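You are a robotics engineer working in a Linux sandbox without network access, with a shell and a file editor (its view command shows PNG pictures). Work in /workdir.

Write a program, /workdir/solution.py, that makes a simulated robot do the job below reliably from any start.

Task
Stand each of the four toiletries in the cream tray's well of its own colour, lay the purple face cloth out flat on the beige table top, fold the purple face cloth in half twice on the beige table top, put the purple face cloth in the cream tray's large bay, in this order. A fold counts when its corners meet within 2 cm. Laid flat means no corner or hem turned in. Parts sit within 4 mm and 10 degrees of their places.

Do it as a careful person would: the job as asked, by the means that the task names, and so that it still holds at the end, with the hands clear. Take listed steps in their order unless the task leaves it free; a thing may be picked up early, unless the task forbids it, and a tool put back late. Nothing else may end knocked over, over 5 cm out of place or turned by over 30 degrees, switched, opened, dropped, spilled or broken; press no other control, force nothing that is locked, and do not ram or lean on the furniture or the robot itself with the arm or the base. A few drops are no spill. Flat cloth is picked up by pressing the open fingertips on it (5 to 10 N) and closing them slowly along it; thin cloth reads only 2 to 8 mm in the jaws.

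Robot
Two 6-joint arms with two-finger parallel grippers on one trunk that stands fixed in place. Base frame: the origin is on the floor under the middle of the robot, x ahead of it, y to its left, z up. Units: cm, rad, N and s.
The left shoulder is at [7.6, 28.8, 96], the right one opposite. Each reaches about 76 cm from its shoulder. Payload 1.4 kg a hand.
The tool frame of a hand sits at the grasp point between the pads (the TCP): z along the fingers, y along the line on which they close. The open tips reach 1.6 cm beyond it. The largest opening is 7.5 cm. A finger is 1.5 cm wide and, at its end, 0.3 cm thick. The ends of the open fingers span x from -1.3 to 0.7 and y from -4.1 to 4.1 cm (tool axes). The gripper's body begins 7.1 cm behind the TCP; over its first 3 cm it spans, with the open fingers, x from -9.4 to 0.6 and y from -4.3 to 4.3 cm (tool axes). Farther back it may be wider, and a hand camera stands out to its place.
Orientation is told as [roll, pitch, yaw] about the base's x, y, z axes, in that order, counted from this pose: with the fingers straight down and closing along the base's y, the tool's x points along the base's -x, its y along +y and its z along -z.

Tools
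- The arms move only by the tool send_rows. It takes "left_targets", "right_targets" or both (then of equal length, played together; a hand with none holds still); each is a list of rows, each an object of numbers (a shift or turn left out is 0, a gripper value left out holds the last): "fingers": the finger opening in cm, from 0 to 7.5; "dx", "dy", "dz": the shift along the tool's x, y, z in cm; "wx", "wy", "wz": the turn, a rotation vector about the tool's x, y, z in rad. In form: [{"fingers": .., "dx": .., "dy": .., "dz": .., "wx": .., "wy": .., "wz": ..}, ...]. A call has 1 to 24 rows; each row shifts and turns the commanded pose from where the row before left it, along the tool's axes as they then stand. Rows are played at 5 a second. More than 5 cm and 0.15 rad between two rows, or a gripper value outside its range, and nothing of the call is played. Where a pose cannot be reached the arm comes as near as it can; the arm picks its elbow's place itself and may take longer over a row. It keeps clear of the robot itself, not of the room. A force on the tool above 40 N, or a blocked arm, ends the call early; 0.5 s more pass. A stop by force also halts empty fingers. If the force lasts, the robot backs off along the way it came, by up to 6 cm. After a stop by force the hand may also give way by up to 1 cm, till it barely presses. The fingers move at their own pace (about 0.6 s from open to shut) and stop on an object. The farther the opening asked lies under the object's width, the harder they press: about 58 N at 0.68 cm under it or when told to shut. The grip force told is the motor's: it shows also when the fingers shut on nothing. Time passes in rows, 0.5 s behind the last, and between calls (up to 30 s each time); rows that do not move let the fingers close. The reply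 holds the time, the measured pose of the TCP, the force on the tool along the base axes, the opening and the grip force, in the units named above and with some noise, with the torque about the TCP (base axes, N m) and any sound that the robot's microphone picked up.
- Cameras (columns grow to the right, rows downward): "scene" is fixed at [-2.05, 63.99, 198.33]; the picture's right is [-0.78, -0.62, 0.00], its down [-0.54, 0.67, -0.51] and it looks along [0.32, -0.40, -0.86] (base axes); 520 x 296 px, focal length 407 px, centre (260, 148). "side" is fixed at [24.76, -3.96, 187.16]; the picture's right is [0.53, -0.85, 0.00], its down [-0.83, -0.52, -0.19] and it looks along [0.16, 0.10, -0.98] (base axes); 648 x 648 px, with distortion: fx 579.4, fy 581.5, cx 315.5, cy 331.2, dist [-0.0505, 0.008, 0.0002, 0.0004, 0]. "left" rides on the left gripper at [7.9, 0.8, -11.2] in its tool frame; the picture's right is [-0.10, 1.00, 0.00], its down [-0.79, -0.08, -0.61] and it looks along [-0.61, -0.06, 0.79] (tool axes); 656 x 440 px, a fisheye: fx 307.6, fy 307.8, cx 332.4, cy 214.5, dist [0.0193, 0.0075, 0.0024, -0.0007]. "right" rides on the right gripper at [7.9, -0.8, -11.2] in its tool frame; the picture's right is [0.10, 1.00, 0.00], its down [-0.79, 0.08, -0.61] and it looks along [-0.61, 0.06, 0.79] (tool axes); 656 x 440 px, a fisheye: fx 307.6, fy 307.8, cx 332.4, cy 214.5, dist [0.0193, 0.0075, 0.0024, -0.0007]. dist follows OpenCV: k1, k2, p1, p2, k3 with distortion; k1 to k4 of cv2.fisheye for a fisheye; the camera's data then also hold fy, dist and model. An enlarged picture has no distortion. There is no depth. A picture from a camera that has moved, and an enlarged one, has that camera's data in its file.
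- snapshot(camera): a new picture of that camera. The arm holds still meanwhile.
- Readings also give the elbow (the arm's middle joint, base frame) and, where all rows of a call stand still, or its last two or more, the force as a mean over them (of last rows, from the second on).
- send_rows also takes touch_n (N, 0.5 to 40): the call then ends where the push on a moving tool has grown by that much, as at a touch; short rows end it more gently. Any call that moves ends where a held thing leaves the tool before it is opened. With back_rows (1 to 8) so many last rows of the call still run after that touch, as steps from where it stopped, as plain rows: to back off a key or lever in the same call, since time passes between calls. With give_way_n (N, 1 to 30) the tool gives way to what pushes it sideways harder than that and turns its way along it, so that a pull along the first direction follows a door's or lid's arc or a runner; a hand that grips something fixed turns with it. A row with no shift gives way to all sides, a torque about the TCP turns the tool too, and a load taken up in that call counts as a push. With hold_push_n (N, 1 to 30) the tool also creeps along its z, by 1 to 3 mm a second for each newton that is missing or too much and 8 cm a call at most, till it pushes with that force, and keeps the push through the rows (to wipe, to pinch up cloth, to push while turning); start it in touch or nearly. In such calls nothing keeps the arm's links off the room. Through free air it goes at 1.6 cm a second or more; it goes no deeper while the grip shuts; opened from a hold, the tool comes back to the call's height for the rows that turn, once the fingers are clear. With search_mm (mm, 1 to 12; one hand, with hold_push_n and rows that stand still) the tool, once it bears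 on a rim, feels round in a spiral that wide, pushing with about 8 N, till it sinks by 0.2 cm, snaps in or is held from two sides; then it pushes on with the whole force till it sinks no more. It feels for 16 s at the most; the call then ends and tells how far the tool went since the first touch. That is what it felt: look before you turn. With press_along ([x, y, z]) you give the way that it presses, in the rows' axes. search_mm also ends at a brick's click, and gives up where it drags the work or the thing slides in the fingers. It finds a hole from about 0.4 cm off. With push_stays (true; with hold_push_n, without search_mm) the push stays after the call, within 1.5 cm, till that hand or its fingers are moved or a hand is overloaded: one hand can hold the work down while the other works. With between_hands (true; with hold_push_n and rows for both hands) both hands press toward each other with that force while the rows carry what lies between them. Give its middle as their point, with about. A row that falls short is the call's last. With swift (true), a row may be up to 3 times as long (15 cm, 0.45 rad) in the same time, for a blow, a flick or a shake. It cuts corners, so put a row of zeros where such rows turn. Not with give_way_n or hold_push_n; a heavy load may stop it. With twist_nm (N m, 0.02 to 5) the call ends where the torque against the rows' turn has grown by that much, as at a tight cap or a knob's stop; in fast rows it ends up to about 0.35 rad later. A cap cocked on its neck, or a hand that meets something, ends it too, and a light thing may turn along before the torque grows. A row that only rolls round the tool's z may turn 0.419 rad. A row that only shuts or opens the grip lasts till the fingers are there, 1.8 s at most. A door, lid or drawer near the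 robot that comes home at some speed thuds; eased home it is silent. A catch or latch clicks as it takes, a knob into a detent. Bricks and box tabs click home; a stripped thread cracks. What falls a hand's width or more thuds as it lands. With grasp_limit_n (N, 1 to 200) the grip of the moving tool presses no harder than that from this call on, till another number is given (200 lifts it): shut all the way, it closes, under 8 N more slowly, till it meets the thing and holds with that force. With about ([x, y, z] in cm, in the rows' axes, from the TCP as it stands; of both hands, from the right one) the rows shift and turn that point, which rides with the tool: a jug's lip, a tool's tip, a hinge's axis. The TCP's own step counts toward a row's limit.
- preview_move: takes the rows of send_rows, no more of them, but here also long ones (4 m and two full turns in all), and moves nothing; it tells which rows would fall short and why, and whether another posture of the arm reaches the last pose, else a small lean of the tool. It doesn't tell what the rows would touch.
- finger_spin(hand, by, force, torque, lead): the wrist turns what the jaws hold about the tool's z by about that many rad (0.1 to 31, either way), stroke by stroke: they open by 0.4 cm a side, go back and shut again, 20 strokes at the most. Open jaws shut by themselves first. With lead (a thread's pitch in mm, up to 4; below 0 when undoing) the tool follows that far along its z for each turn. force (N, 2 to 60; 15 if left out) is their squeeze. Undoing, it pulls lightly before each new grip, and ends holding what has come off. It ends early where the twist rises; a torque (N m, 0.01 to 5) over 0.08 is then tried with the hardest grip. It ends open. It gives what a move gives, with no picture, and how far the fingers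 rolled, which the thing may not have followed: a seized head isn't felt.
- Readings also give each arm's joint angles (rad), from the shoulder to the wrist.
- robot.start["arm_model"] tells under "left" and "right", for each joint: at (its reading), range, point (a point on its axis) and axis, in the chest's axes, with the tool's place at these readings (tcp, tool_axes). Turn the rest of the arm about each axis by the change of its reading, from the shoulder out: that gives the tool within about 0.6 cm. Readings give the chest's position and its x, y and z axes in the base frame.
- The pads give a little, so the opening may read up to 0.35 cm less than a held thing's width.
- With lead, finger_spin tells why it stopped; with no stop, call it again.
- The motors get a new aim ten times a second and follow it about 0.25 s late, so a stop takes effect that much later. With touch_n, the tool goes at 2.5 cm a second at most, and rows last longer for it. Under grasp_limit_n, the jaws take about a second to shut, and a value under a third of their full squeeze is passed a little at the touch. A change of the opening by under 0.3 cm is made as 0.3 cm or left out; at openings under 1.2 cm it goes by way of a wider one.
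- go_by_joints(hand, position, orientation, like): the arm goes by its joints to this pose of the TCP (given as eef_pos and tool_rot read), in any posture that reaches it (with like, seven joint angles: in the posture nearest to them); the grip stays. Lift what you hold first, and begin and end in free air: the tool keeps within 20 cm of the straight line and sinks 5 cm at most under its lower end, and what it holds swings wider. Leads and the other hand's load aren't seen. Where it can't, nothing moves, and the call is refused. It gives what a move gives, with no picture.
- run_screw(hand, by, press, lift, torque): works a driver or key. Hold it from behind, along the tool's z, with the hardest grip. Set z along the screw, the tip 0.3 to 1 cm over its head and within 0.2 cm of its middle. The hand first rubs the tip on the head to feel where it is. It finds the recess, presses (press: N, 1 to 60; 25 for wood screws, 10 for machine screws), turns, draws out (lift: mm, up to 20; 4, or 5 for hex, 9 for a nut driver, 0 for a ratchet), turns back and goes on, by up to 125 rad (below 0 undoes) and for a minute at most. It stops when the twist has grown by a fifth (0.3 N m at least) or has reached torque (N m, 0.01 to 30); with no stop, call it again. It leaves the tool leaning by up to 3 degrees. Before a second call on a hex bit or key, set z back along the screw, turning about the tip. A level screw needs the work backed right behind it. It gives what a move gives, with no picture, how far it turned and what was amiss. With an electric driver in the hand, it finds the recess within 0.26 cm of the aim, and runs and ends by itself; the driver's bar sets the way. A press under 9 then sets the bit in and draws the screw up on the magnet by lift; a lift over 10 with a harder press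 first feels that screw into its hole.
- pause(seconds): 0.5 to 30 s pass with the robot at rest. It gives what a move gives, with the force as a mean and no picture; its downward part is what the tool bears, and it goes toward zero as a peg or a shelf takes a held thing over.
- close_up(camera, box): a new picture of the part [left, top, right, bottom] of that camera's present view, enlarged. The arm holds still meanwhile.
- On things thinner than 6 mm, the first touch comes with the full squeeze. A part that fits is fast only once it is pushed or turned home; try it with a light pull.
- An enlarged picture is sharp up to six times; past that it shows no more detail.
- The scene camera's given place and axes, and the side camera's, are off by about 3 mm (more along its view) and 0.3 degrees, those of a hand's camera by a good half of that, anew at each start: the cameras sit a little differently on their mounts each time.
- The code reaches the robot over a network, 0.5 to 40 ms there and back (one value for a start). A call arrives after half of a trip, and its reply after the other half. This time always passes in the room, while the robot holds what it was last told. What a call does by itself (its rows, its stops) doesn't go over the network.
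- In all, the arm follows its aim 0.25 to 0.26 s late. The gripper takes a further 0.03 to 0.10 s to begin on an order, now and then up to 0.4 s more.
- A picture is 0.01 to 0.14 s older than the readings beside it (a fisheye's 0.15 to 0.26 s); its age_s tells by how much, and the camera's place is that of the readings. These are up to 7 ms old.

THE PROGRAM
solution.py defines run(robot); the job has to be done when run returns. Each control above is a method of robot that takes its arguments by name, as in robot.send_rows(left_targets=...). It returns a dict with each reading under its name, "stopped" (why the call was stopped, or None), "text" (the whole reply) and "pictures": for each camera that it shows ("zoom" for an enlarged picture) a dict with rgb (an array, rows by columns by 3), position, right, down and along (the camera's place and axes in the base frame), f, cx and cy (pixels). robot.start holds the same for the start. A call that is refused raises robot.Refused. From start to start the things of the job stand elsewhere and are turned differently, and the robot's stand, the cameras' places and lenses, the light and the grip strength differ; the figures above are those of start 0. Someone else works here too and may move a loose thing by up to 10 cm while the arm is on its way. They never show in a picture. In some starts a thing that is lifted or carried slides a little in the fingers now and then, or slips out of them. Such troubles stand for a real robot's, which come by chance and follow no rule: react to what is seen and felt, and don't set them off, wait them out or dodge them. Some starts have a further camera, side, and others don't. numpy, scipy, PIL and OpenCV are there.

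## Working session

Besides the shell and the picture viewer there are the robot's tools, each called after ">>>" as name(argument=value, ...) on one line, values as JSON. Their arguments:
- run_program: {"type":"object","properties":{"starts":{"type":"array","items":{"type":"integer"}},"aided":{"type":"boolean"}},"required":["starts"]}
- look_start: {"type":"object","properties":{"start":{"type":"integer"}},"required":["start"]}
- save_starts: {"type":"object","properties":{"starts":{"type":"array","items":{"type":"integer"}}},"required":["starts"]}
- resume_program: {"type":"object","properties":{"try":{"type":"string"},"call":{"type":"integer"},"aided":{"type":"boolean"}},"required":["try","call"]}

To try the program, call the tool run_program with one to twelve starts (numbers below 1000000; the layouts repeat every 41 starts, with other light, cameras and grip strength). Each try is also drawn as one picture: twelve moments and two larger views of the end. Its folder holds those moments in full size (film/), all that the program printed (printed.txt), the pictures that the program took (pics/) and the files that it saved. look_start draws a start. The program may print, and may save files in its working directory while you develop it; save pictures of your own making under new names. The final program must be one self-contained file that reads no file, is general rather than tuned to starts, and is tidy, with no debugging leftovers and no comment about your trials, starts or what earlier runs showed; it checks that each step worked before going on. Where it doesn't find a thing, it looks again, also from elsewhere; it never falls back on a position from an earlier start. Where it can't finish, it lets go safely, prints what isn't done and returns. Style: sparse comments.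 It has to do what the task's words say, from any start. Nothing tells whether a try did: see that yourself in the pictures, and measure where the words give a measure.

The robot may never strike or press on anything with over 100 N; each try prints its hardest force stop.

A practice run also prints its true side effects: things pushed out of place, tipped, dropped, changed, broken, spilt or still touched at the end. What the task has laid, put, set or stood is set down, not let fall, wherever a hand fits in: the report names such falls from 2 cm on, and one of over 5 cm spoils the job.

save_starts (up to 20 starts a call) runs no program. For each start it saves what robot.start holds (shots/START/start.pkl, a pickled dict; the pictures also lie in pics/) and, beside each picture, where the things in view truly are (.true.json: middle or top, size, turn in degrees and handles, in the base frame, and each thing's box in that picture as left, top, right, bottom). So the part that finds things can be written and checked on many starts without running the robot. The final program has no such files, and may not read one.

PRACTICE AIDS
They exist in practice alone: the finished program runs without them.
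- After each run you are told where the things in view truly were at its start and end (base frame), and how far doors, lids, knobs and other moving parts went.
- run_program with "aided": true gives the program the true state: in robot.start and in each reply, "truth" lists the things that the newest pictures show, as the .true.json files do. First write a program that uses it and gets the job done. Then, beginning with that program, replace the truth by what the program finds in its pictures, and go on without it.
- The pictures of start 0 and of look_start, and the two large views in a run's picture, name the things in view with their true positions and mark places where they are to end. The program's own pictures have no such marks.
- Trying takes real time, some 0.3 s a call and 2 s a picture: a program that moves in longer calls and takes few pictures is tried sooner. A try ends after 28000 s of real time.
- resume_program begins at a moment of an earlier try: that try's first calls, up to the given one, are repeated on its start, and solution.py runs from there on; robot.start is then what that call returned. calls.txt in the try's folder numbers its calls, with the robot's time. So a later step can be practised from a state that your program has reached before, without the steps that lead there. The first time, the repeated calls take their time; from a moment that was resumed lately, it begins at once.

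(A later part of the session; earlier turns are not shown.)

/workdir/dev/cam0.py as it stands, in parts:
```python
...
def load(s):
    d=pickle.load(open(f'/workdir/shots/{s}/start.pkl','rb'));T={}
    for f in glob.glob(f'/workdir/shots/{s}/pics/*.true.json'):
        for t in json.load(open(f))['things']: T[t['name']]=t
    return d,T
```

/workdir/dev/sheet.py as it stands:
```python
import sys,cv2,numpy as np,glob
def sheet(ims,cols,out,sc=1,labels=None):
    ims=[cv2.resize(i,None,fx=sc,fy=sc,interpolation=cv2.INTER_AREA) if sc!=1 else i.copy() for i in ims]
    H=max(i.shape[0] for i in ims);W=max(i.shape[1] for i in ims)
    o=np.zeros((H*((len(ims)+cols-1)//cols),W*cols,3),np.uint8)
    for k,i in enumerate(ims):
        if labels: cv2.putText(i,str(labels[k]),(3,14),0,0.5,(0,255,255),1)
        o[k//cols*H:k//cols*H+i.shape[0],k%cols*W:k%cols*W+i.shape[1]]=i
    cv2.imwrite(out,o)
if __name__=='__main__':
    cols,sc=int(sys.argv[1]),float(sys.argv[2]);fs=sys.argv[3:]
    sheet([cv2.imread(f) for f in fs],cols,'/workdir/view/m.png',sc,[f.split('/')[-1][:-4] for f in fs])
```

>>> run_program(starts=[1,2,7,12,14,17,21,27,28,33,39,40], aided=true)

```text
start 1: the program ran to its end; ended at 24 s after 29 calls; force stops 0; side effects: none; picture: runs/007_start1/film.png
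truly, at the start (base frame, cm): cream shower kit tray middle [40.5, 56.8, 75.7], turned -103.0 degrees; shower gel bottle middle [38.8, -8.4, 79.8], turned -75.0 degrees; shampoo bottle middle [36.7, -0.6, 79.3], turned -75.0 degrees; hand cream jar middle [29.0, -2.8, 76.9], turned -75.0 degrees; deodorant stick middle [31.1, -10.5, 78.1], turned -75.0 degrees; purple face cloth middle [60.8, -7.2, 76.1], its own corners [[60.6, -6.0, 74.3], [68.8, 1.8, 74.6], [57.8, -17.1, 74.3], [46.2, -5.9, 74.4]], 34% lying open; beige table top top [59.5, 38.0, 74.0], turned -90.0 degrees; cream tray's large bay top [41.5, 61.0, 74.4], turned -103.0 degrees; descaler trigger middle [40.2, -49.2, 108.2], turned to -0.0 degrees (shut 0.0, open 20.0); glass cleaner trigger middle [39.4, -38.6, 108.2], turned to -0.0 degrees (shut 0.0, open 20.0); descaler spray middle [43.5, -48.5, 99.0], turned 13.0 degrees; glass cleaner spray middle [42.8, -39.0, 99.0], turned -6.0 degrees; toilet gel bottle middle [44.7, -58.9, 97.4], turned 15.0 degrees; degreaser trigger middle [53.0, -47.6, 108.2], turned to -0.0 degrees (shut 0.0, open 20.0); sanitiser trigger middle [52.4, -37.8, 108.2], turned to -0.0 degrees (shut 0.0, open 20.0); degreaser spray middle [56.4, -47.6, 99.0], turned 0.0 degrees
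truly, at the end (base frame, cm): cream shower kit tray middle [40.5, 56.8, 75.7], turned -103.0 degrees; shower gel bottle middle [38.8, -8.4, 79.8], turned -75.0 degrees; shampoo bottle middle [36.7, -0.6, 79.3], turned -75.0 degrees; hand cream jar middle [29.0, -2.8, 76.9], turned -75.0 degrees; deodorant stick middle [31.1, -10.5, 78.1], turned -75.0 degrees; purple face cloth middle [60.8, -7.2, 76.1], its own corners [[60.6, -6.0, 74.3], [68.8, 1.8, 74.6], [57.8, -17.1, 74.3], [46.2, -5.9, 74.4]], 34% lying open; beige table top top [59.5, 38.0, 74.0], turned -90.0 degrees; cream tray's large bay top [41.5, 61.0, 74.4], turned -103.0 degrees; red toiletry tray middle [33.9, -5.6, 74.6], turned -75.0 degrees; glass cleaner trigger middle [39.4, -38.6, 108.2], turned to -0.0 degrees (shut 0.0, open 20.0); glass cleaner spray middle [42.8, -39.0, 99.0], turned -6.0 degrees; descaler trigger middle [40.2, -49.2, 108.2], turned to -0.0 degrees (shut 0.0, open 20.0); descaler spray middle [43.5, -48.5, 99.0], turned 13.0 degrees; sanitiser trigger middle [52.4, -37.8, 108.2], turned to -0.0 degrees (shut 0.0, open 20.0); sanitiser spray middle [55.8, -38.1, 99.0], turned -5.0 degrees; degreaser trigger middle [53.0, -47.6, 108.2], turned to -0.0 degrees (shut 0.0, open 20.0)
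truly, parts that move: descaler trigger turns from 0 (shut) to 20 (open) degrees: -0 at the start, -0 to -0 on the way, -0 at the end; glass cleaner trigger turns from 0 (shut) to 20 (open) degrees: -0 at the start, -0 to -0 on the way, -0 at the end; degreaser trigger turns from 0 (shut) to 20 (open) degrees: -0 at the start, -0 to -0 on the way, -0 at the end; sanitiser trigger turns from 0 (shut) to 20 (open) degrees: -0 at the start, -0 to -0 on the way, -0 at the end
T0 1798352079.3493068
skip right (np.float64(41.9), np.float64(2.425), 96, -35, 0, 0)
skip right (np.float64(45.9), np.float64(4.425), 94, 10, 15, -15)
skip left (np.float64(28.5), np.float64(62.8), 96, 0, 10, -20)
skip right (38, 0, 96, 80, 0, 0)
T1 1798352161.8087776

start 2: the program ran to its end; ended at 26 s after 33 calls; force stops 0; side effects: none; picture: runs/007_start2/film.png
truly, at the start (base frame, cm): cream shower kit tray middle [42.5, 34.0, 75.7], turned 16.0 degrees; shower gel bottle middle [37.3, -18.2, 79.8], turned -70.0 degrees; shampoo bottle middle [34.5, -10.7, 79.3], turned -70.0 degrees; hand cream jar middle [27.0, -13.5, 76.9], turned -70.0 degrees; deodorant stick middle [29.8, -21.0, 78.1], turned -70.0 degrees; purple face cloth middle [62.3, -20.7, 75.9], its own corners [[62.7, -20.2, 74.2], [74.3, -16.3, 74.3], [59.0, -30.1, 74.3], [48.6, -16.0, 74.4]], 34% lying open; beige table top top [59.5, 28.0, 74.0], turned -90.0 degrees; cream tray's large bay top [38.4, 32.8, 74.4], turned 16.0 degrees; red toiletry tray middle [32.2, -15.9, 74.6], turned -70.0 degrees; leaflet middle [74.0, 26.1, 87.3], turned -85.0 degrees; glass cleaner spray middle [42.8, -49.0, 99.0], turned -6.0 degrees; glass cleaner trigger middle [39.4, -48.6, 108.2], turned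 to -0.0 degrees (shut 0.0, open 20.0)
truly, at the end (base frame, cm): cream shower kit tray middle [42.5, 34.0, 75.7], turned 16.0 degrees; shower gel bottle middle [37.3, -18.2, 79.8], turned -70.0 degrees; shampoo bottle middle [34.5, -10.7, 79.3], turned -70.0 degrees; hand cream jar middle [27.0, -13.5, 76.9], turned -70.0 degrees; deodorant stick middle [29.8, -21.0, 78.1], turned -70.0 degrees; purple face cloth middle [62.3, -20.7, 75.9], its own corners [[62.7, -20.2, 74.2], [74.3, -16.3, 74.3], [59.0, -30.1, 74.3], [48.6, -16.0, 74.4]], 34% lying open; beige table top top [59.5, 28.0, 74.0], turned -90.0 degrees; cream tray's large bay top [38.4, 32.8, 74.4], turned 16.0 degrees; red toiletry tray middle [32.2, -15.9, 74.6], turned -70.0 degrees; glass cleaner trigger middle [39.4, -48.6, 108.2], turned to -0.0 degrees (shut 0.0, open 20.0); glass cleaner spray middle [42.8, -49.0, 99.0], turned -6.0 degrees; leaflet middle [74.0, 26.1, 87.3], turned -85.0 degrees; sanitiser trigger middle [52.4, -47.8, 108.2], turned to -0.0 degrees (shut 0.0, open 20.0); descaler spray middle [43.4, -58.5, 99.0], turned 13.0 degrees; descaler trigger middle [40.1, -59.2, 108.2], turned to -0.0 degrees (shut 0.0, open 20.0); sanitiser spray middle [55.8, -48.1, 99.0], turned -5.0 degrees
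truly, parts that move: glass cleaner trigger turns from 0 (shut) to 20 (open) degrees: -0 at the start, -0 to -0 on the way, -0 at the end; sanitiser trigger turns from 0 (shut) to 20 (open) degrees: -0 at the start, -0 to -0 on the way, -0 at the end; descaler trigger turns from 0 (shut) to 20 (open) degrees: -0 at the start, -0 to -0 on the way, -0 at the end
T0 1798351984.6664586
skip right (38, 0, 96, 80, 0, 0)
T1 1798352092.9670672

start 7: the program ran to its end; ended at 26 s after 31 calls; force stops 0; side effects: none; picture: runs/007_start7/film.png
truly, at the start (base frame, cm): cream shower kit tray middle [40.0, 38.2, 75.7], turned 12.0 degrees; shower gel bottle middle [38.8, -13.7, 79.8], turned -67.0 degrees; shampoo bottle middle [35.6, -6.4, 79.3], turned -67.0 degrees; hand cream jar middle [28.3, -9.5, 76.9], turned -67.0 degrees; deodorant stick middle [31.4, -16.9, 78.1], turned -67.0 degrees; purple face cloth middle [62.5, -12.4, 75.8], its own corners [[62.3, -11.1, 74.3], [73.2, -6.5, 74.3], [59.2, -22.8, 74.3], [47.5, -8.0, 74.4]], 37% lying open; beige table top top [59.5, 33.0, 74.0], turned -90.0 degrees; cream tray's large bay top [35.8, 37.3, 74.4], turned 12.0 degrees; red toiletry tray middle [33.5, -11.6, 74.6], turned -67.0 degrees; glass cleaner trigger middle [39.4, -43.6, 108.2], turned to -0.0 degrees (shut 0.0, open 20.0); glass cleaner spray middle [42.8, -44.0, 99.0], turned -6.0 degrees
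truly, at the end (base frame, cm): cream shower kit tray middle [40.0, 38.2, 75.7], turned 12.0 degrees; shower gel bottle middle [38.8, -13.7, 79.8], turned -67.0 degrees; shampoo bottle middle [35.6, -6.4, 79.3], turned -67.0 degrees; hand cream jar middle [28.3, -9.5, 76.9], turned -67.0 degrees; deodorant stick middle [31.4, -16.9, 78.1], turned -67.0 degrees; purple face cloth middle [62.5, -12.4, 75.8], its own corners [[62.3, -11.1, 74.3], [73.2, -6.5, 74.3], [59.2, -22.8, 74.3], [47.5, -8.0, 74.4]], 37% lying open; beige table top top [59.5, 33.0, 74.0], turned -90.0 degrees; cream tray's large bay top [35.8, 37.3, 74.4], turned 12.0 degrees; red toiletry tray middle [33.5, -11.6, 74.6], turned -67.0 degrees; glass cleaner trigger middle [39.4, -43.6, 108.2], turned to -0.0 degrees (shut 0.0, open 20.0); glass cleaner spray middle [42.8, -44.0, 99.0], turned -6.0 degrees; descaler trigger middle [40.1, -54.2, 108.2], turned to -0.0 degrees (shut 0.0, open 20.0); descaler spray middle [43.5, -53.5, 99.0], turned 13.0 degrees; sanitiser trigger middle [52.4, -42.8, 108.2], turned to -0.0 degrees (shut 0.0, open 20.0); sanitiser spray middle [55.8, -43.1, 99.0], turned -5.0 degrees
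truly, parts that move: glass cleaner trigger turns from 0 (shut) to 20 (open) degrees: -0 at the start, -0 to -0 on the way, -0 at the end; sanitiser trigger turns from 0 (shut) to 20 (open) degrees: -0 at the start, -0 to -0 on the way, -0 at the end; degreaser trigger turns from 0 (shut) to 20 (open) degrees: -0 at the start, -0 to -0 on the way, -0 at the end; descaler trigger turns from 0 (shut) to 20 (open) degrees: -0 at the start, -0 to -0 on the way, -0 at the end
T0 1798351979.5050437
skip right (np.float64(41.525), np.float64(-3.625), 96, -35, 0, 0)
skip right (np.float64(45.525), np.float64(-1.625), 94, 10, 15, -15)
skip right (38, 0, 96, 80, 0, 0)
T1 1798352083.776633

start 12: the program ran to its end; ended at 24 s after 31 calls; force stops 0; side effects: none; picture: runs/007_start12/film.png
truly, at the start (base frame, cm): cream shower kit tray middle [37.9, 51.9, 75.7], turned 9.0 degrees; shower gel bottle middle [34.0, -19.5, 79.8], turned -94.0 degrees; shampoo bottle middle [34.5, -11.5, 79.3], turned -94.0 degrees; hand cream jar middle [26.5, -11.0, 76.9], turned -94.0 degrees; deodorant stick middle [26.0, -19.0, 78.1], turned -94.0 degrees; purple face cloth middle [56.8, -11.8, 75.7], its own corners [[56.4, -10.2, 74.3], [66.5, -3.2, 74.3], [50.0, -18.2, 74.3], [41.3, -11.9, 74.5]], 39% lying open; beige table top top [54.5, 33.0, 74.0], turned -90.0 degrees; cream tray's large bay top [33.6, 51.2, 74.4], turned 9.0 degrees; red toiletry tray middle [30.2, -15.3, 74.6], turned -94.0 degrees; glass cleaner trigger middle [34.4, -43.6, 108.2], turned to -0.0 degrees (shut 0.0, open 20.0); glass cleaner spray middle [37.8, -44.0, 99.0], turned -6.0 degrees
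truly, at the end (base frame, cm): cream shower kit tray middle [37.9, 51.9, 75.7], turned 9.0 degrees; shower gel bottle middle [34.0, -19.5, 79.8], turned -94.0 degrees; shampoo bottle middle [34.5, -11.5, 79.3], turned -94.0 degrees; hand cream jar middle [26.5, -11.0, 76.9], turned -94.0 degrees; deodorant stick middle [26.0, -19.0, 78.1], turned -94.0 degrees; purple face cloth middle [56.8, -11.8, 75.7], its own corners [[56.4, -10.2, 74.3], [66.5, -3.2, 74.3], [50.0, -18.2, 74.3], [41.3, -11.9, 74.5]], 39% lying open; beige table top top [54.5, 33.0, 74.0], turned -90.0 degrees; cream tray's large bay top [33.6, 51.2, 74.4], turned 9.0 degrees; glass cleaner trigger middle [34.4, -43.6, 108.2], turned to -0.0 degrees (shut 0.0, open 20.0); glass cleaner spray middle [37.8, -44.0, 99.0], turned -6.0 degrees; red toiletry tray middle [30.2, -15.3, 74.6], turned -94.0 degrees; sanitiser trigger middle [47.4, -42.8, 108.2], turned to -0.0 degrees (shut 0.0, open 20.0); descaler spray middle [38.5, -53.5, 99.0], turned 13.0 degrees; descaler trigger middle [35.2, -54.2, 108.2], turned to -0.0 degrees (shut 0.0, open 20.0); sanitiser spray middle [50.8, -43.1, 99.0], turned -5.0 degrees; degreaser trigger middle [48.0, -52.6, 108.2], turned to -0.0 degrees (shut 0.0, open 20.0)
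truly, parts that move: glass cleaner trigger turns from 0 (shut) to 20 (open) degrees: -0 at the start, -0 to -0 on the way, -0 at the end; descaler trigger turns from 0 (shut) to 20 (open) degrees: -0 at the start, -0 to -0 on the way, -0 at the end; sanitiser trigger turns from 0 (shut) to 20 (open) degrees: -0 at the start, -0 to -0 on the way, -0 at the end; degreaser trigger turns from 0 (shut) to 20 (open) degrees: -0 at the start, -0 to -0 on the way, -0 at the end; bathroom cleaner trigger turns from 0 (shut) to 20 (open) degrees: -0 at the start, -0 to -0 on the way, -0 at the end
T0 1798351988.6210709
skip left (np.float64(25.9), np.float64(57.9), 96, 0, 10, -20)
skip right (38, 0, 96, 80, 0, 0)
T1 1798352090.3993013

start 14: the program ran to its end; ended at 25 s after 33 calls; force stops 0; side effects: none; picture: runs/007_start14/film.png
truly, at the start (base frame, cm): cream shower kit tray middle [42.0, 26.5, 75.7], turned -99.0 degrees; shower gel bottle middle [40.3, -28.5, 79.8], turned -81.0 degrees; shampoo bottle middle [39.0, -20.6, 79.3], turned -81.0 degrees; hand cream jar middle [31.1, -21.9, 76.9], turned -81.0 degrees; deodorant stick middle [32.4, -29.8, 78.1], turned -81.0 degrees; purple face cloth middle [65.2, -25.8, 75.8], its own corners [[64.8, -24.5, 74.3], [74.6, -18.5, 74.3], [63.3, -38.1, 74.3], [50.1, -23.5, 74.4]], 37% lying open; beige table top top [59.5, 18.0, 74.0], turned -90.0 degrees; cream tray's large bay top [42.7, 30.7, 74.4], turned -99.0 degrees; red toiletry tray middle [35.7, -25.2, 74.6], turned -81.0 degrees; glass cleaner spray middle [42.8, -59.0, 99.0], turned -6.0 degrees; sanitiser trigger middle [52.4, -57.8, 108.2], turned to -0.0 degrees (shut 0.0, open 20.0); sanitiser spray middle [55.8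, -58.1, 99.0], turned -5.0 degrees
truly, at the end (base frame, cm): cream shower kit tray middle [42.0, 26.5, 75.7], turned -99.0 degrees; shower gel bottle middle [40.3, -28.5, 79.8], turned -81.0 degrees; shampoo bottle middle [39.0, -20.6, 79.3], turned -81.0 degrees; hand cream jar middle [31.1, -21.9, 76.9], turned -81.0 degrees; deodorant stick middle [32.4, -29.8, 78.1], turned -81.0 degrees; purple face cloth middle [65.2, -25.8, 75.8], its own corners [[64.8, -24.5, 74.3], [74.6, -18.5, 74.3], [63.3, -38.1, 74.3], [50.1, -23.5, 74.4]], 37% lying open; beige table top top [59.5, 18.0, 74.0], turned -90.0 degrees; cream tray's large bay top [42.7, 30.7, 74.4], turned -99.0 degrees; red toiletry tray middle [35.7, -25.2, 74.6], turned -81.0 degrees; leaflet middle [75.6, 20.1, 87.3], turned -102.0 degrees; glass cleaner spray middle [42.8, -59.0, 99.0], turned -6.0 degrees
truly, parts that move: sanitiser trigger turns from 0 (shut) to 20 (open) degrees: -0 at the start, -0 to -0 on the way, -0 at the end; glass cleaner trigger turns from 0 (shut) to 20 (open) degrees: -0 at the start, -0 to -0 on the way, -0 at the end
T0 1798352069.6248631
skip right (38, 0, 96, 80, 0, 0)
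T1 1798352162.86945

start 17: the program ran to its end; ended at 24 s after 29 calls; force stops 0; side effects: none; picture: runs/007_start17/film.png
truly, at the start (base frame, cm): cream shower kit tray middle [40.5, 57.1, 75.7], turned -99.0 degrees; shower gel bottle middle [39.2, -13.5, 79.8], turned -77.0 degrees; shampoo bottle middle [37.5, -5.7, 79.3], turned -77.0 degrees; hand cream jar middle [29.7, -7.5, 76.9], turned -77.0 degrees; deodorant stick middle [31.4, -15.3, 78.1], turned -77.0 degrees; purple face cloth middle [60.4, -5.0, 75.9], its own corners [[60.0, -4.2, 74.3], [68.4, 4.6, 74.3], [60.8, -16.6, 74.3], [45.3, -7.5, 74.5]], 36% lying open; beige table top top [59.5, 38.0, 74.0], turned -90.0 degrees; cream tray's large bay top [41.2, 61.4, 74.4], turned -99.0 degrees; red toiletry tray middle [34.5, -10.5, 74.6], turned -77.0 degrees; glass cleaner spray middle [42.8, -39.0, 99.0], turned -6.0 degrees; sanitiser trigger middle [52.4, -37.8, 108.2], turned to -0.0 degrees (shut 0.0, open 20.0)
truly, at the end (base frame, cm): cream shower kit tray middle [40.5, 57.1, 75.7], turned -99.0 degrees; shower gel bottle middle [39.2, -13.5, 79.8], turned -77.0 degrees; shampoo bottle middle [37.5, -5.7, 79.3], turned -77.0 degrees; hand cream jar middle [29.7, -7.5, 76.9], turned -77.0 degrees; deodorant stick middle [31.4, -15.3, 78.1], turned -77.0 degrees; purple face cloth middle [60.4, -5.0, 75.9], its own corners [[60.0, -4.2, 74.3], [68.4, 4.6, 74.3], [60.8, -16.6, 74.3], [45.3, -7.5, 74.5]], 36% lying open; beige table top top [59.5, 38.0, 74.0], turned -90.0 degrees; cream tray's large bay top [41.2, 61.4, 74.4], turned -99.0 degrees; glass cleaner trigger middle [39.4, -38.6, 108.2], turned to -0.0 degrees (shut 0.0, open 20.0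); red toiletry tray middle [34.5, -10.5, 74.6], turned -77.0 degrees; glass cleaner spray middle [42.8, -39.0, 99.0], turned -6.0 degrees; descaler trigger middle [40.2, -49.2, 108.2], turned to -0.0 degrees (shut 0.0, open 20.0); descaler spray middle [43.5, -48.5, 99.0], turned 13.0 degrees; sanitiser trigger middle [52.4, -37.8, 108.2], turned to -0.0 degrees (shut 0.0, open 20.0); sanitiser spray middle [55.8, -38.1, 99.0], turned -5.0 degrees; degreaser trigger middle [53.0, -47.6, 108.2], turned to -0.0 degrees (shut 0.0, open 20.0)
truly, parts that move: sanitiser trigger turns from 0 (shut) to 20 (open) degrees: -0 at the start, -0 to -0 on the way, -0 at the end; glass cleaner trigger turns from 0 (shut) to 20 (open) degrees: -0 at the start, -0 to -0 on the way, -0 at the end; degreaser trigger turns from 0 (shut) to 20 (open) degrees: -0 at the start, -0 to -0 on the way, -0 at the end; descaler trigger turns from 0 (shut) to 20 (open) degrees: -0 at the start, -0 to -0 on the way, -0 at the end
T0 1798351986.8588345
skip right (np.float64(42.45), np.float64(-2.5), 96, -35, 0, 0)
skip right (np.float64(46.45), np.float64(-0.5), 94, 10, 15, -15)
skip left (np.float64(28.5), np.float64(63.1), 96, 0, 10, -20)
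skip right (38, 0, 96, 80, 0, 0)
T1 1798352082.5083125

start 21: the program ran to its end; ended at 23 s after 27 calls; force stops 0; side effects: none; picture: runs/007_start21/film.png
truly, at the start (base frame, cm): cream shower kit tray middle [43.6, 64.5, 75.7], turned -68.0 degrees; shower gel bottle middle [39.5, -7.6, 79.8], turned -74.0 degrees; shampoo bottle middle [37.3, 0.1, 79.3], turned -74.0 degrees; hand cream jar middle [29.6, -2.1, 76.9], turned -74.0 degrees; deodorant stick middle [31.8, -9.8, 78.1], turned -74.0 degrees; purple face cloth middle [59.9, 2.2, 76.0], its own corners [[59.7, 3.6, 74.2], [71.3, 5.2, 74.8], [51.7, -2.7, 74.3], [47.0, 10.3, 74.4]], 37% lying open; beige table top top [59.5, 43.0, 74.0], turned -90.0 degrees; cream tray's large bay top [42.0, 68.4, 74.4], turned -68.0 degrees; descaler trigger middle [40.2, -44.2, 108.2], turned to -0.0 degrees (shut 0.0, open 20.0); glass cleaner trigger middle [39.4, -33.7, 108.2], turned to -0.0 degrees (shut 0.0, open 20.0); descaler spray middle [43.5, -43.5, 99.0], turned 13.0 degrees; glass cleaner spray middle [42.8, -34.0, 99.0], turned -6.0 degrees; toilet gel bottle middle [44.7, -53.9, 97.4], turned 15.0 degrees; degreaser trigger middle [53.0, -42.6, 108.2], turned to -0.0 degrees (shut 0.0, open 20.0); sanitiser trigger middle [52.4, -32.8, 108.2], turned to -0.0 degrees (shut 0.0, open 20.0); degreaser spray middle [56.4, -42.6, 99.0], turned 0.0 degrees
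truly, at the end (base frame, cm): cream shower kit tray middle [43.6, 64.5, 75.7], turned -68.0 degrees; shower gel bottle middle [39.5, -7.6, 79.8], turned -74.0 degrees; shampoo bottle middle [37.3, 0.1, 79.3], turned -74.0 degrees; hand cream jar middle [29.6, -2.1, 76.9], turned -74.0 degrees; deodorant stick middle [31.8, -9.8, 78.1], turned -74.0 degrees; purple face cloth middle [59.9, 2.2, 76.0], its own corners [[59.7, 3.6, 74.2], [71.3, 5.2, 74.8], [51.7, -2.7, 74.3], [47.0, 10.3, 74.4]], 37% lying open; beige table top top [59.5, 43.0, 74.0], turned -90.0 degrees; cream tray's large bay top [42.0, 68.4, 74.4], turned -68.0 degrees; red toiletry tray middle [34.5, -4.9, 74.6], turned -74.0 degrees; glass cleaner trigger middle [39.4, -33.7, 108.2], turned to -0.0 degrees (shut 0.0, open 20.0); glass cleaner spray middle [42.8, -34.0, 99.0], turned -6.0 degrees; descaler trigger middle [40.2, -44.2, 108.2], turned to -0.0 degrees (shut 0.0, open 20.0); descaler spray middle [43.5, -43.5, 99.0], turned 13.0 degrees; sanitiser trigger middle [52.4, -32.8, 108.2], turned to -0.0 degrees (shut 0.0, open 20.0); sanitiser spray middle [55.8, -33.1, 99.0], turned -5.0 degrees; toilet gel bottle middle [44.7, -53.9, 97.4], turned 15.0 degrees
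truly, parts that move: descaler trigger turns from 0 (shut) to 20 (open) degrees: -0 at the start, -0 to -0 on the way, -0 at the end; glass cleaner trigger turns from 0 (shut) to 20 (open) degrees: -0 at the start, -0 to -0 on the way, -0 at the end; degreaser trigger turns from 0 (shut) to 20 (open) degrees: -0 at the start, -0 to -0 on the way, -0 at the end; sanitiser trigger turns from 0 (shut) to 20 (open) degrees: -0 at the start, -0 to -0 on the way, -0 at the end; bathroom cleaner trigger turns from 0 (shut) to 20 (open) degrees: -0 at the start, -0 to -0 on the way, -0 at the end
T0 1798352077.1492815
skip left (np.float64(33.6), np.float64(64.5), 98, 0, 0, 0)
skip left (np.float64(39.6), np.float64(69.5), 90, 35, 0, 0)
skip right (np.float64(42.550000000000004), np.float64(3.1500000000000004), 96, -35, 0, 0)
skip right (np.float64(46.550000000000004), np.float64(5.15), 94, 10, 15, -15)
skip left (np.float64(31.6), np.float64(70.5), 96, 0, 10, -20)
skip right (38, 0, 96, 80, 0, 0)
T1 1798352153.666614

start 27: the program ran to its end; ended at 21 s after 25 calls; force stops 0; side effects: none; picture: runs/007_start27/film.png
truly, at the start (base frame, cm): cream shower kit tray middle [48.9, 56.3, 75.7], turned -5.0 degrees; shower gel bottle middle [44.8, -8.6, 79.8], turned -82.0 degrees; shampoo bottle middle [43.7, -0.6, 79.3], turned -82.0 degrees; hand cream jar middle [35.7, -1.8, 76.9], turned -82.0 degrees; deodorant stick middle [36.9, -9.7, 78.1], turned -82.0 degrees; purple face cloth middle [64.0, 2.3, 75.8], its own corners [[63.8, 3.8, 74.3], [74.0, 9.3, 74.3], [62.0, -10.2, 74.3], [49.1, 5.2, 74.4]], 38% lying open; beige table top top [64.5, 43.0, 74.0], turned -90.0 degrees; cream tray's large bay top [44.6, 56.7, 74.4], turned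 -5.0 degrees; glass cleaner spray middle [47.8, -34.0, 99.0], turned -6.0 degrees; descaler spray middle [48.5, -43.5, 99.0], turned 13.0 degrees; glass cleaner trigger middle [44.4, -33.6, 108.2], turned to -0.0 degrees (shut 0.0, open 20.0); descaler trigger middle [45.2, -44.2, 108.2], turned to -0.0 degrees (shut 0.0, open 20.0); toilet gel bottle middle [49.7, -53.9, 97.4], turned 15.0 degrees; sanitiser trigger middle [57.4, -32.8, 108.2], turned to -0.0 degrees (shut 0.0, open 20.0); sanitiser spray middle [60.8, -33.1, 99.0], turned -5.0 degrees; degreaser spray middle [61.4, -42.6, 99.0], turned 0.0 degrees
truly, at the end (base frame, cm): cream shower kit tray middle [48.9, 56.3, 75.7], turned -5.0 degrees; shower gel bottle middle [44.8, -8.6, 79.8], turned -82.0 degrees; shampoo bottle middle [43.7, -0.6, 79.3], turned -82.0 degrees; hand cream jar middle [35.7, -1.8, 76.9], turned -82.0 degrees; deodorant stick middle [36.9, -9.7, 78.1], turned -82.0 degrees; purple face cloth middle [64.0, 2.3, 75.8], its own corners [[63.8, 3.8, 74.3], [74.0, 9.3, 74.3], [62.0, -10.2, 74.3], [49.1, 5.2, 74.4]], 38% lying open; beige table top top [64.5, 43.0, 74.0], turned -90.0 degrees; cream tray's large bay top [44.6, 56.7, 74.4], turned -5.0 degrees; red toiletry tray middle [40.3, -5.2, 74.6], turned -82.0 degrees; glass cleaner trigger middle [44.4, -33.6, 108.2], turned to -0.0 degrees (shut 0.0, open 20.0); glass cleaner spray middle [47.8, -34.0, 99.0], turned -6.0 degrees; descaler trigger middle [45.2, -44.2, 108.2], turned to -0.0 degrees (shut 0.0, open 20.0); descaler spray middle [48.5, -43.5, 99.0], turned 13.0 degrees; sanitiser trigger middle [57.4, -32.8, 108.2], turned to -0.0 degrees (shut 0.0, open 20.0); sanitiser spray middle [60.8, -33.1, 99.0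], turned -5.0 degrees; toilet gel bottle middle [49.7, -53.9, 97.4], turned 15.0 degrees
truly, parts that move: glass cleaner trigger turns from 0 (shut) to 20 (open) degrees: -0 at the start, -0 to -0 on the way, -0 at the end; descaler trigger turns from 0 (shut) to 20 (open) degrees: -0 at the start, -0 to -0 on the way, -0 at the end; sanitiser trigger turns from 0 (shut) to 20 (open) degrees: -0 at the start, -0 to -0 on the way, -0 at the end
T0 1798351987.86107
skip left (np.float64(38.9), np.float64(56.3), 98, 0, 0, 0)
skip left (np.float64(44.9), np.float64(61.3), 90, 35, 0, 0)
skip right (np.float64(40.275), np.float64(-1.1749999999999998), 95, 50, 0, 0)
skip right (np.float64(48.275), np.float64(2.825), 96, -35, 0, 0)
skip right (np.float64(52.275), np.float64(4.825), 94, 10, 15, -15)
skip left (np.float64(36.9), np.float64(62.3), 96, 0, 10, -20)
skip right (38, 0, 96, 80, 0, 0)
T1 1798352067.8800504

start 28: the program ran to its end; ended at 26 s after 33 calls; force stops 0; side effects: none; picture: runs/007_start28/film.png
truly, at the start (base frame, cm): cream shower kit tray middle [46.8, 28.7, 75.7], turned -80.0 degrees; shower gel bottle middle [41.1, -41.6, 79.8], turned -87.0 degrees; shampoo bottle middle [40.7, -33.6, 79.3], turned -87.0 degrees; hand cream jar middle [32.7, -34.0, 76.9], turned -87.0 degrees; deodorant stick middle [33.1, -42.0, 78.1], turned -87.0 degrees; purple face cloth middle [67.5, -27.9, 75.9], its own corners [[68.3, -27.4, 74.2], [79.7, -24.4, 74.3], [61.7, -36.2, 74.3], [54.3, -20.8, 74.4]], 34% lying open; beige table top top [64.5, 13.0, 74.0], turned -90.0 degrees; cream tray's large bay top [46.0, 32.9, 74.4], turned -80.0 degrees; glass cleaner trigger middle [44.4, -63.6, 108.2], turned to -0.0 degrees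 (shut 0.0, open 20.0); red toiletry tray middle [36.9, -37.8, 74.6], turned -87.0 degrees; glass cleaner spray middle [47.8, -64.0, 99.0], turned -6.0 degrees; descaler spray middle [48.4, -73.5, 99.0], turned 13.0 degrees; descaler trigger middle [45.1, -74.2, 108.2], turned to -0.0 degrees (shut 0.0, open 20.0); sanitiser trigger middle [57.4, -62.8, 108.2], turned to -0.0 degrees (shut 0.0, open 20.0); sanitiser spray middle [60.8, -63.1, 99.0], turned -5.0 degrees; toilet gel bottle middle [49.7, -83.9, 97.4], turned 15.0 degrees
truly, at the end (base frame, cm): cream shower kit tray middle [46.8, 28.7, 75.7], turned -80.0 degrees; shower gel bottle middle [41.1, -41.6, 79.8], turned -87.0 degrees; shampoo bottle middle [40.7, -33.6, 79.3], turned -87.0 degrees; hand cream jar middle [32.7, -34.0, 76.9], turned -87.0 degrees; deodorant stick middle [33.1, -42.0, 78.1], turned -87.0 degrees; purple face cloth middle [67.5, -27.9, 75.9], its own corners [[68.3, -27.4, 74.2], [79.7, -24.4, 74.3], [61.7, -36.2, 74.3], [54.3, -20.8, 74.4]], 34% lying open; beige table top top [64.5, 13.0, 74.0], turned -90.0 degrees; cream tray's large bay top [46.0, 32.9, 74.4], turned -80.0 degrees; red toiletry tray middle [36.9, -37.8, 74.6], turned -87.0 degrees
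truly, parts that move: glass cleaner trigger turns from 0 (shut) to 20 (open) degrees: -0 at the start, -0 to -0 on the way, -0 at the end; descaler trigger turns from 0 (shut) to 20 (open) degrees: -0 at the start, -0 to -0 on the way, -0 at the end; sanitiser trigger turns from 0 (shut) to 20 (open) degrees: -0 at the start, -0 to -0 on the way, -0 at the end; bathroom cleaner trigger turns from 0 (shut) to 20 (open) degrees: -0 at the start, -0 to -0 on the way, -0 at the end
T0 1798352076.6364372
skip right (38, 0, 96, 80, 0, 0)
T1 1798352168.6084633

start 33: the program ran to its end; ended at 25 s after 33 calls; force stops 0; side effects: none; picture: runs/007_start33/film.png
truly, at the start (base frame, cm): cream shower kit tray middle [41.9, 42.3, 75.7], turned 73.0 degrees; shower gel bottle middle [34.7, -25.3, 79.8], turned -96.0 degrees; shampoo bottle middle [35.6, -17.3, 79.3], turned -96.0 degrees; hand cream jar middle [27.6, -16.5, 76.9], turned -96.0 degrees; deodorant stick middle [26.8, -24.5, 78.1], turned -96.0 degrees; purple face cloth middle [62.0, -15.3, 76.1], its own corners [[62.0, -15.1, 74.2], [73.0, -12.3, 74.3], [56.4, -25.1, 74.3], [49.7, -7.8, 74.4]], 33% lying open; beige table top top [59.5, 28.0, 74.0], turned -90.0 degrees; cream tray's large bay top [40.6, 38.1, 74.4], turned 73.0 degrees; red toiletry tray middle [31.2, -20.9, 74.6], turned -96.0 degrees
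truly, at the end (base frame, cm): cream shower kit tray middle [41.9, 42.3, 75.7], turned 73.0 degrees; shower gel bottle middle [34.7, -25.3, 79.8], turned -96.0 degrees; shampoo bottle middle [35.6, -17.3, 79.3], turned -96.0 degrees; hand cream jar middle [27.6, -16.5, 76.9], turned -96.0 degrees; deodorant stick middle [26.8, -24.5, 78.1], turned -96.0 degrees; purple face cloth middle [62.0, -15.3, 76.1], its own corners [[62.0, -15.1, 74.2], [73.0, -12.3, 74.3], [56.4, -25.1, 74.3], [49.7, -7.8, 74.4]], 33% lying open; beige table top top [59.5, 28.0, 74.0], turned -90.0 degrees; cream tray's large bay top [40.6, 38.1, 74.4], turned 73.0 degrees; red toiletry tray middle [31.2, -20.9, 74.6], turned -96.0 degrees; glass cleaner trigger middle [39.4, -48.6, 108.2], turned to -0.0 degrees (shut 0.0, open 20.0); glass cleaner spray middle [42.8, -49.0, 99.0], turned -6.0 degrees; sanitiser trigger middle [52.4, -47.8, 108.2], turned to -0.0 degrees (shut 0.0, open 20.0); descaler spray middle [43.4, -58.5, 99.0], turned 13.0 degrees; descaler trigger middle [40.1, -59.2, 108.2], turned to -0.0 degrees (shut 0.0, open 20.0); sanitiser spray middle [55.8, -48.1, 99.0], turned -5.0 degrees
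truly, parts that move: sanitiser trigger turns from 0 (shut) to 20 (open) degrees: -0 at the start, -0 to -0 on the way, -0 at the end; glass cleaner trigger turns from 0 (shut) to 20 (open) degrees: -0 at the start, -0 to -0 on the way, -0 at the end; bathroom cleaner trigger turns from 0 (shut) to 20 (open) degrees: -0 at the start, -0 to -0 on the way, -0 at the end; descaler trigger turns from 0 (shut) to 20 (open) degrees: -0 at the start, -0 to -0 on the way, -0 at the end
T0 1798352065.3012242
skip right (38, 0, 96, 80, 0, 0)
T1 1798352158.0466452

start 39: the program ran to its end; ended at 24 s after 31 calls; force stops 0; side effects: none; picture: runs/007_start39/film.png
truly, at the start (base frame, cm): cream shower kit tray middle [38.3, 53.0, 75.7], turned -24.0 degrees; shower gel bottle middle [32.8, -18.4, 79.8], turned -80.0 degrees; shampoo bottle middle [31.5, -10.5, 79.3], turned -80.0 degrees; hand cream jar middle [23.6, -11.9, 76.9], turned -80.0 degrees; deodorant stick middle [24.9, -19.8, 78.1], turned -80.0 degrees; purple face cloth middle [55.6, -7.7, 76.0], its own corners [[56.1, -6.7, 74.3], [67.1, -4.2, 74.6], [48.5, -14.7, 74.3], [43.6, 1.3, 74.4]], 36% lying open; beige table top top [54.5, 33.0, 74.0], turned -90.0 degrees; cream tray's large bay top [34.3, 54.7, 74.4], turned -24.0 degrees; red toiletry tray middle [28.2, -15.2, 74.6], turned -80.0 degrees; glass cleaner spray middle [37.8, -44.0, 99.0], turned -6.0 degrees
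truly, at the end (base frame, cm): cream shower kit tray middle [38.3, 53.0, 75.7], turned -24.0 degrees; shower gel bottle middle [32.8, -18.4, 79.8], turned -80.0 degrees; shampoo bottle middle [31.5, -10.5, 79.3], turned -80.0 degrees; hand cream jar middle [23.6, -11.9, 76.9], turned -80.0 degrees; deodorant stick middle [24.9, -19.8, 78.1], turned -80.0 degrees; purple face cloth middle [55.6, -7.7, 76.0], its own corners [[56.1, -6.7, 74.3], [67.1, -4.2, 74.6], [48.5, -14.7, 74.3], [43.6, 1.3, 74.4]], 36% lying open; beige table top top [54.5, 33.0, 74.0], turned -90.0 degrees; cream tray's large bay top [34.3, 54.7, 74.4], turned -24.0 degrees; red toiletry tray middle [28.2, -15.2, 74.6], turned -80.0 degrees; glass cleaner trigger middle [34.4, -43.6, 108.2], turned to -0.0 degrees (shut 0.0, open 20.0); glass cleaner spray middle [37.8, -44.0, 99.0], turned -6.0 degrees; sanitiser trigger middle [47.4, -42.8, 108.2], turned to -0.0 degrees (shut 0.0, open 20.0); descaler spray middle [38.5, -53.5, 99.0], turned 13.0 degrees; descaler trigger middle [35.2, -54.2, 108.2], turned to -0.0 degrees (shut 0.0, open 20.0); sanitiser spray middle [50.8, -43.1, 99.0], turned -5.0 degrees; degreaser spray middle [51.4, -52.6, 99.0], turned 0.0 degrees
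truly, parts that move: bathroom cleaner trigger turns from 0 (shut) to 20 (open) degrees: -0 at the start, -0 to -0 on the way, -0 at the end; sanitiser trigger turns from 0 (shut) to 20 (open) degrees: -0 at the start, -0 to -0 on the way, -0 at the end; glass cleaner trigger turns from 0 (shut) to 20 (open) degrees: -0 at the start, -0 to -0 on the way, -0 at the end; descaler trigger turns from 0 (shut) to 20 (open) degrees: -0 at the start, -0 to -0 on the way, -0 at the end
T0 1798352079.6172602
skip left (np.float64(26.299999999999997), np.float64(59.0), 96, 0, 10, -20)
skip right (38, 0, 96, 80, 0, 0)
T1 1798352167.0317652

start 40: the program ran to its end; ended at 26 s after 33 calls; force stops 0; side effects: none; picture: runs/007_start40/film.png
truly, at the start (base frame, cm): cream shower kit tray middle [49.5, 24.3, 75.7], turned 78.0 degrees; shower gel bottle middle [40.6, -29.3, 79.8], turned -87.0 degrees; shampoo bottle middle [40.2, -21.3, 79.3], turned -87.0 degrees; hand cream jar middle [32.2, -21.7, 76.9], turned -87.0 degrees; deodorant stick middle [32.6, -29.7, 78.1], turned -87.0 degrees; purple face cloth middle [65.8, -18.9, 75.9], its own corners [[65.3, -17.5, 74.3], [74.9, -10.8, 74.3], [64.9, -31.8, 74.3], [50.3, -19.4, 74.4]], 38% lying open; beige table top top [64.5, 23.0, 74.0], turned -90.0 degrees; cream tray's large bay top [48.6, 20.1, 74.4], turned 78.0 degrees; red toiletry tray middle [36.4, -25.5, 74.6], turned -87.0 degrees; glass cleaner spray middle [47.8, -54.0, 99.0], turned -6.0 degrees
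truly, at the end (base frame, cm): cream shower kit tray middle [49.5, 24.3, 75.7], turned 78.0 degrees; shower gel bottle middle [40.6, -29.3, 79.8], turned -87.0 degrees; shampoo bottle middle [40.2, -21.3, 79.3], turned -87.0 degrees; hand cream jar middle [32.2, -21.7, 76.9], turned -87.0 degrees; deodorant stick middle [32.6, -29.7, 78.1], turned -87.0 degrees; purple face cloth middle [65.8, -18.9, 75.9], its own corners [[65.3, -17.5, 74.3], [74.9, -10.8, 74.3], [64.9, -31.8, 74.3], [50.3, -19.4, 74.4]], 38% lying open; beige table top top [64.5, 23.0, 74.0], turned -90.0 degrees; cream tray's large bay top [48.6, 20.1, 74.4], turned 78.0 degrees; red toiletry tray middle [36.4, -25.5, 74.6], turned -87.0 degrees; glass cleaner spray middle [47.8, -54.0, 99.0], turned -6.0 degrees
truly, parts that move: sanitiser trigger turns from 0 (shut) to 20 (open) degrees: -0 at the start, -0 to -0 on the way, -0 at the end; glass cleaner trigger turns from 0 (shut) to 20 (open) degrees: -0 at the start, -0 to -0 on the way, -0 at the end; bathroom cleaner trigger turns from 0 (shut) to 20 (open) degrees: -0 at the start, -0 to -0 on the way, -0 at the end
T0 1798351983.9801884
skip right (38, 0, 96, 80, 0, 0)
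T1 1798352086.732936
```

```bash
cd /workdir; stat -c '%y %n' runs/007*/log.pkl runs/007*/solution.py | sort
```

```text
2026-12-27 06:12:57.600703945 +0000 runs/007_start7/solution.py
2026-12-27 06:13:02.377121517 +0000 runs/007_start40/solution.py
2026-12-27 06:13:02.990378607 +0000 runs/007_start2/solution.py
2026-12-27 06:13:05.184544074 +0000 runs/007_start17/solution.py
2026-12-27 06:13:06.191151297 +0000 runs/007_start27/solution.py
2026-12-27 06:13:06.901250675 +0000 runs/007_start12/solution.py
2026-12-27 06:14:23.845182920 +0000 runs/007_start33/solution.py
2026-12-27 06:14:27.875339078 +0000 runs/007_start27/log.pkl
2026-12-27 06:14:28.337144276 +0000 runs/007_start14/solution.py
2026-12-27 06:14:35.010740066 +0000 runs/007_start28/solution.py
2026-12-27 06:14:35.591433184 +0000 runs/007_start21/solution.py
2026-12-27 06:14:37.576458059 +0000 runs/007_start1/solution.py
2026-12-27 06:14:37.828043023 +0000 runs/007_start39/solution.py
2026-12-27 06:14:42.503338421 +0000 runs/007_start17/log.pkl
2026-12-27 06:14:43.771338364 +0000 runs/007_start7/log.pkl
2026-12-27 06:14:46.727338232 +0000 runs/007_start40/log.pkl
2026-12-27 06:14:50.391338067 +0000 runs/007_start12/log.pkl
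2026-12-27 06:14:52.959337952 +0000 runs/007_start2/log.pkl
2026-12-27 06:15:53.659335226 +0000 runs/007_start21/log.pkl
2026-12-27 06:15:58.039335029 +0000 runs/007_start33/log.pkl
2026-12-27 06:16:01.803334860 +0000 runs/007_start1/log.pkl
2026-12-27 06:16:02.863334812 +0000 runs/007_start14/log.pkl
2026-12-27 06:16:07.027334625 +0000 runs/007_start39/log.pkl
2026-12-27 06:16:08.599334555 +0000 runs/007_start28/log.pkl
```

```bash
cd /workdir
python3 - <<'E'
import sys,pickle,glob;sys.path[:0]=['src','dev']
from sheet import sheet
ims=[]
for s in (1,12,14,17,21,28,39,40):
    L=pickle.load(open(f'runs/007_start{s}/log.pkl','rb'))['log']
    ims+=[L[k]['pic']['rgb'][:,:,::-1] for k in (0,1,2,5)]
sheet(ims,4,'view/m.png',.6)
E
```

```text
(no output)
```

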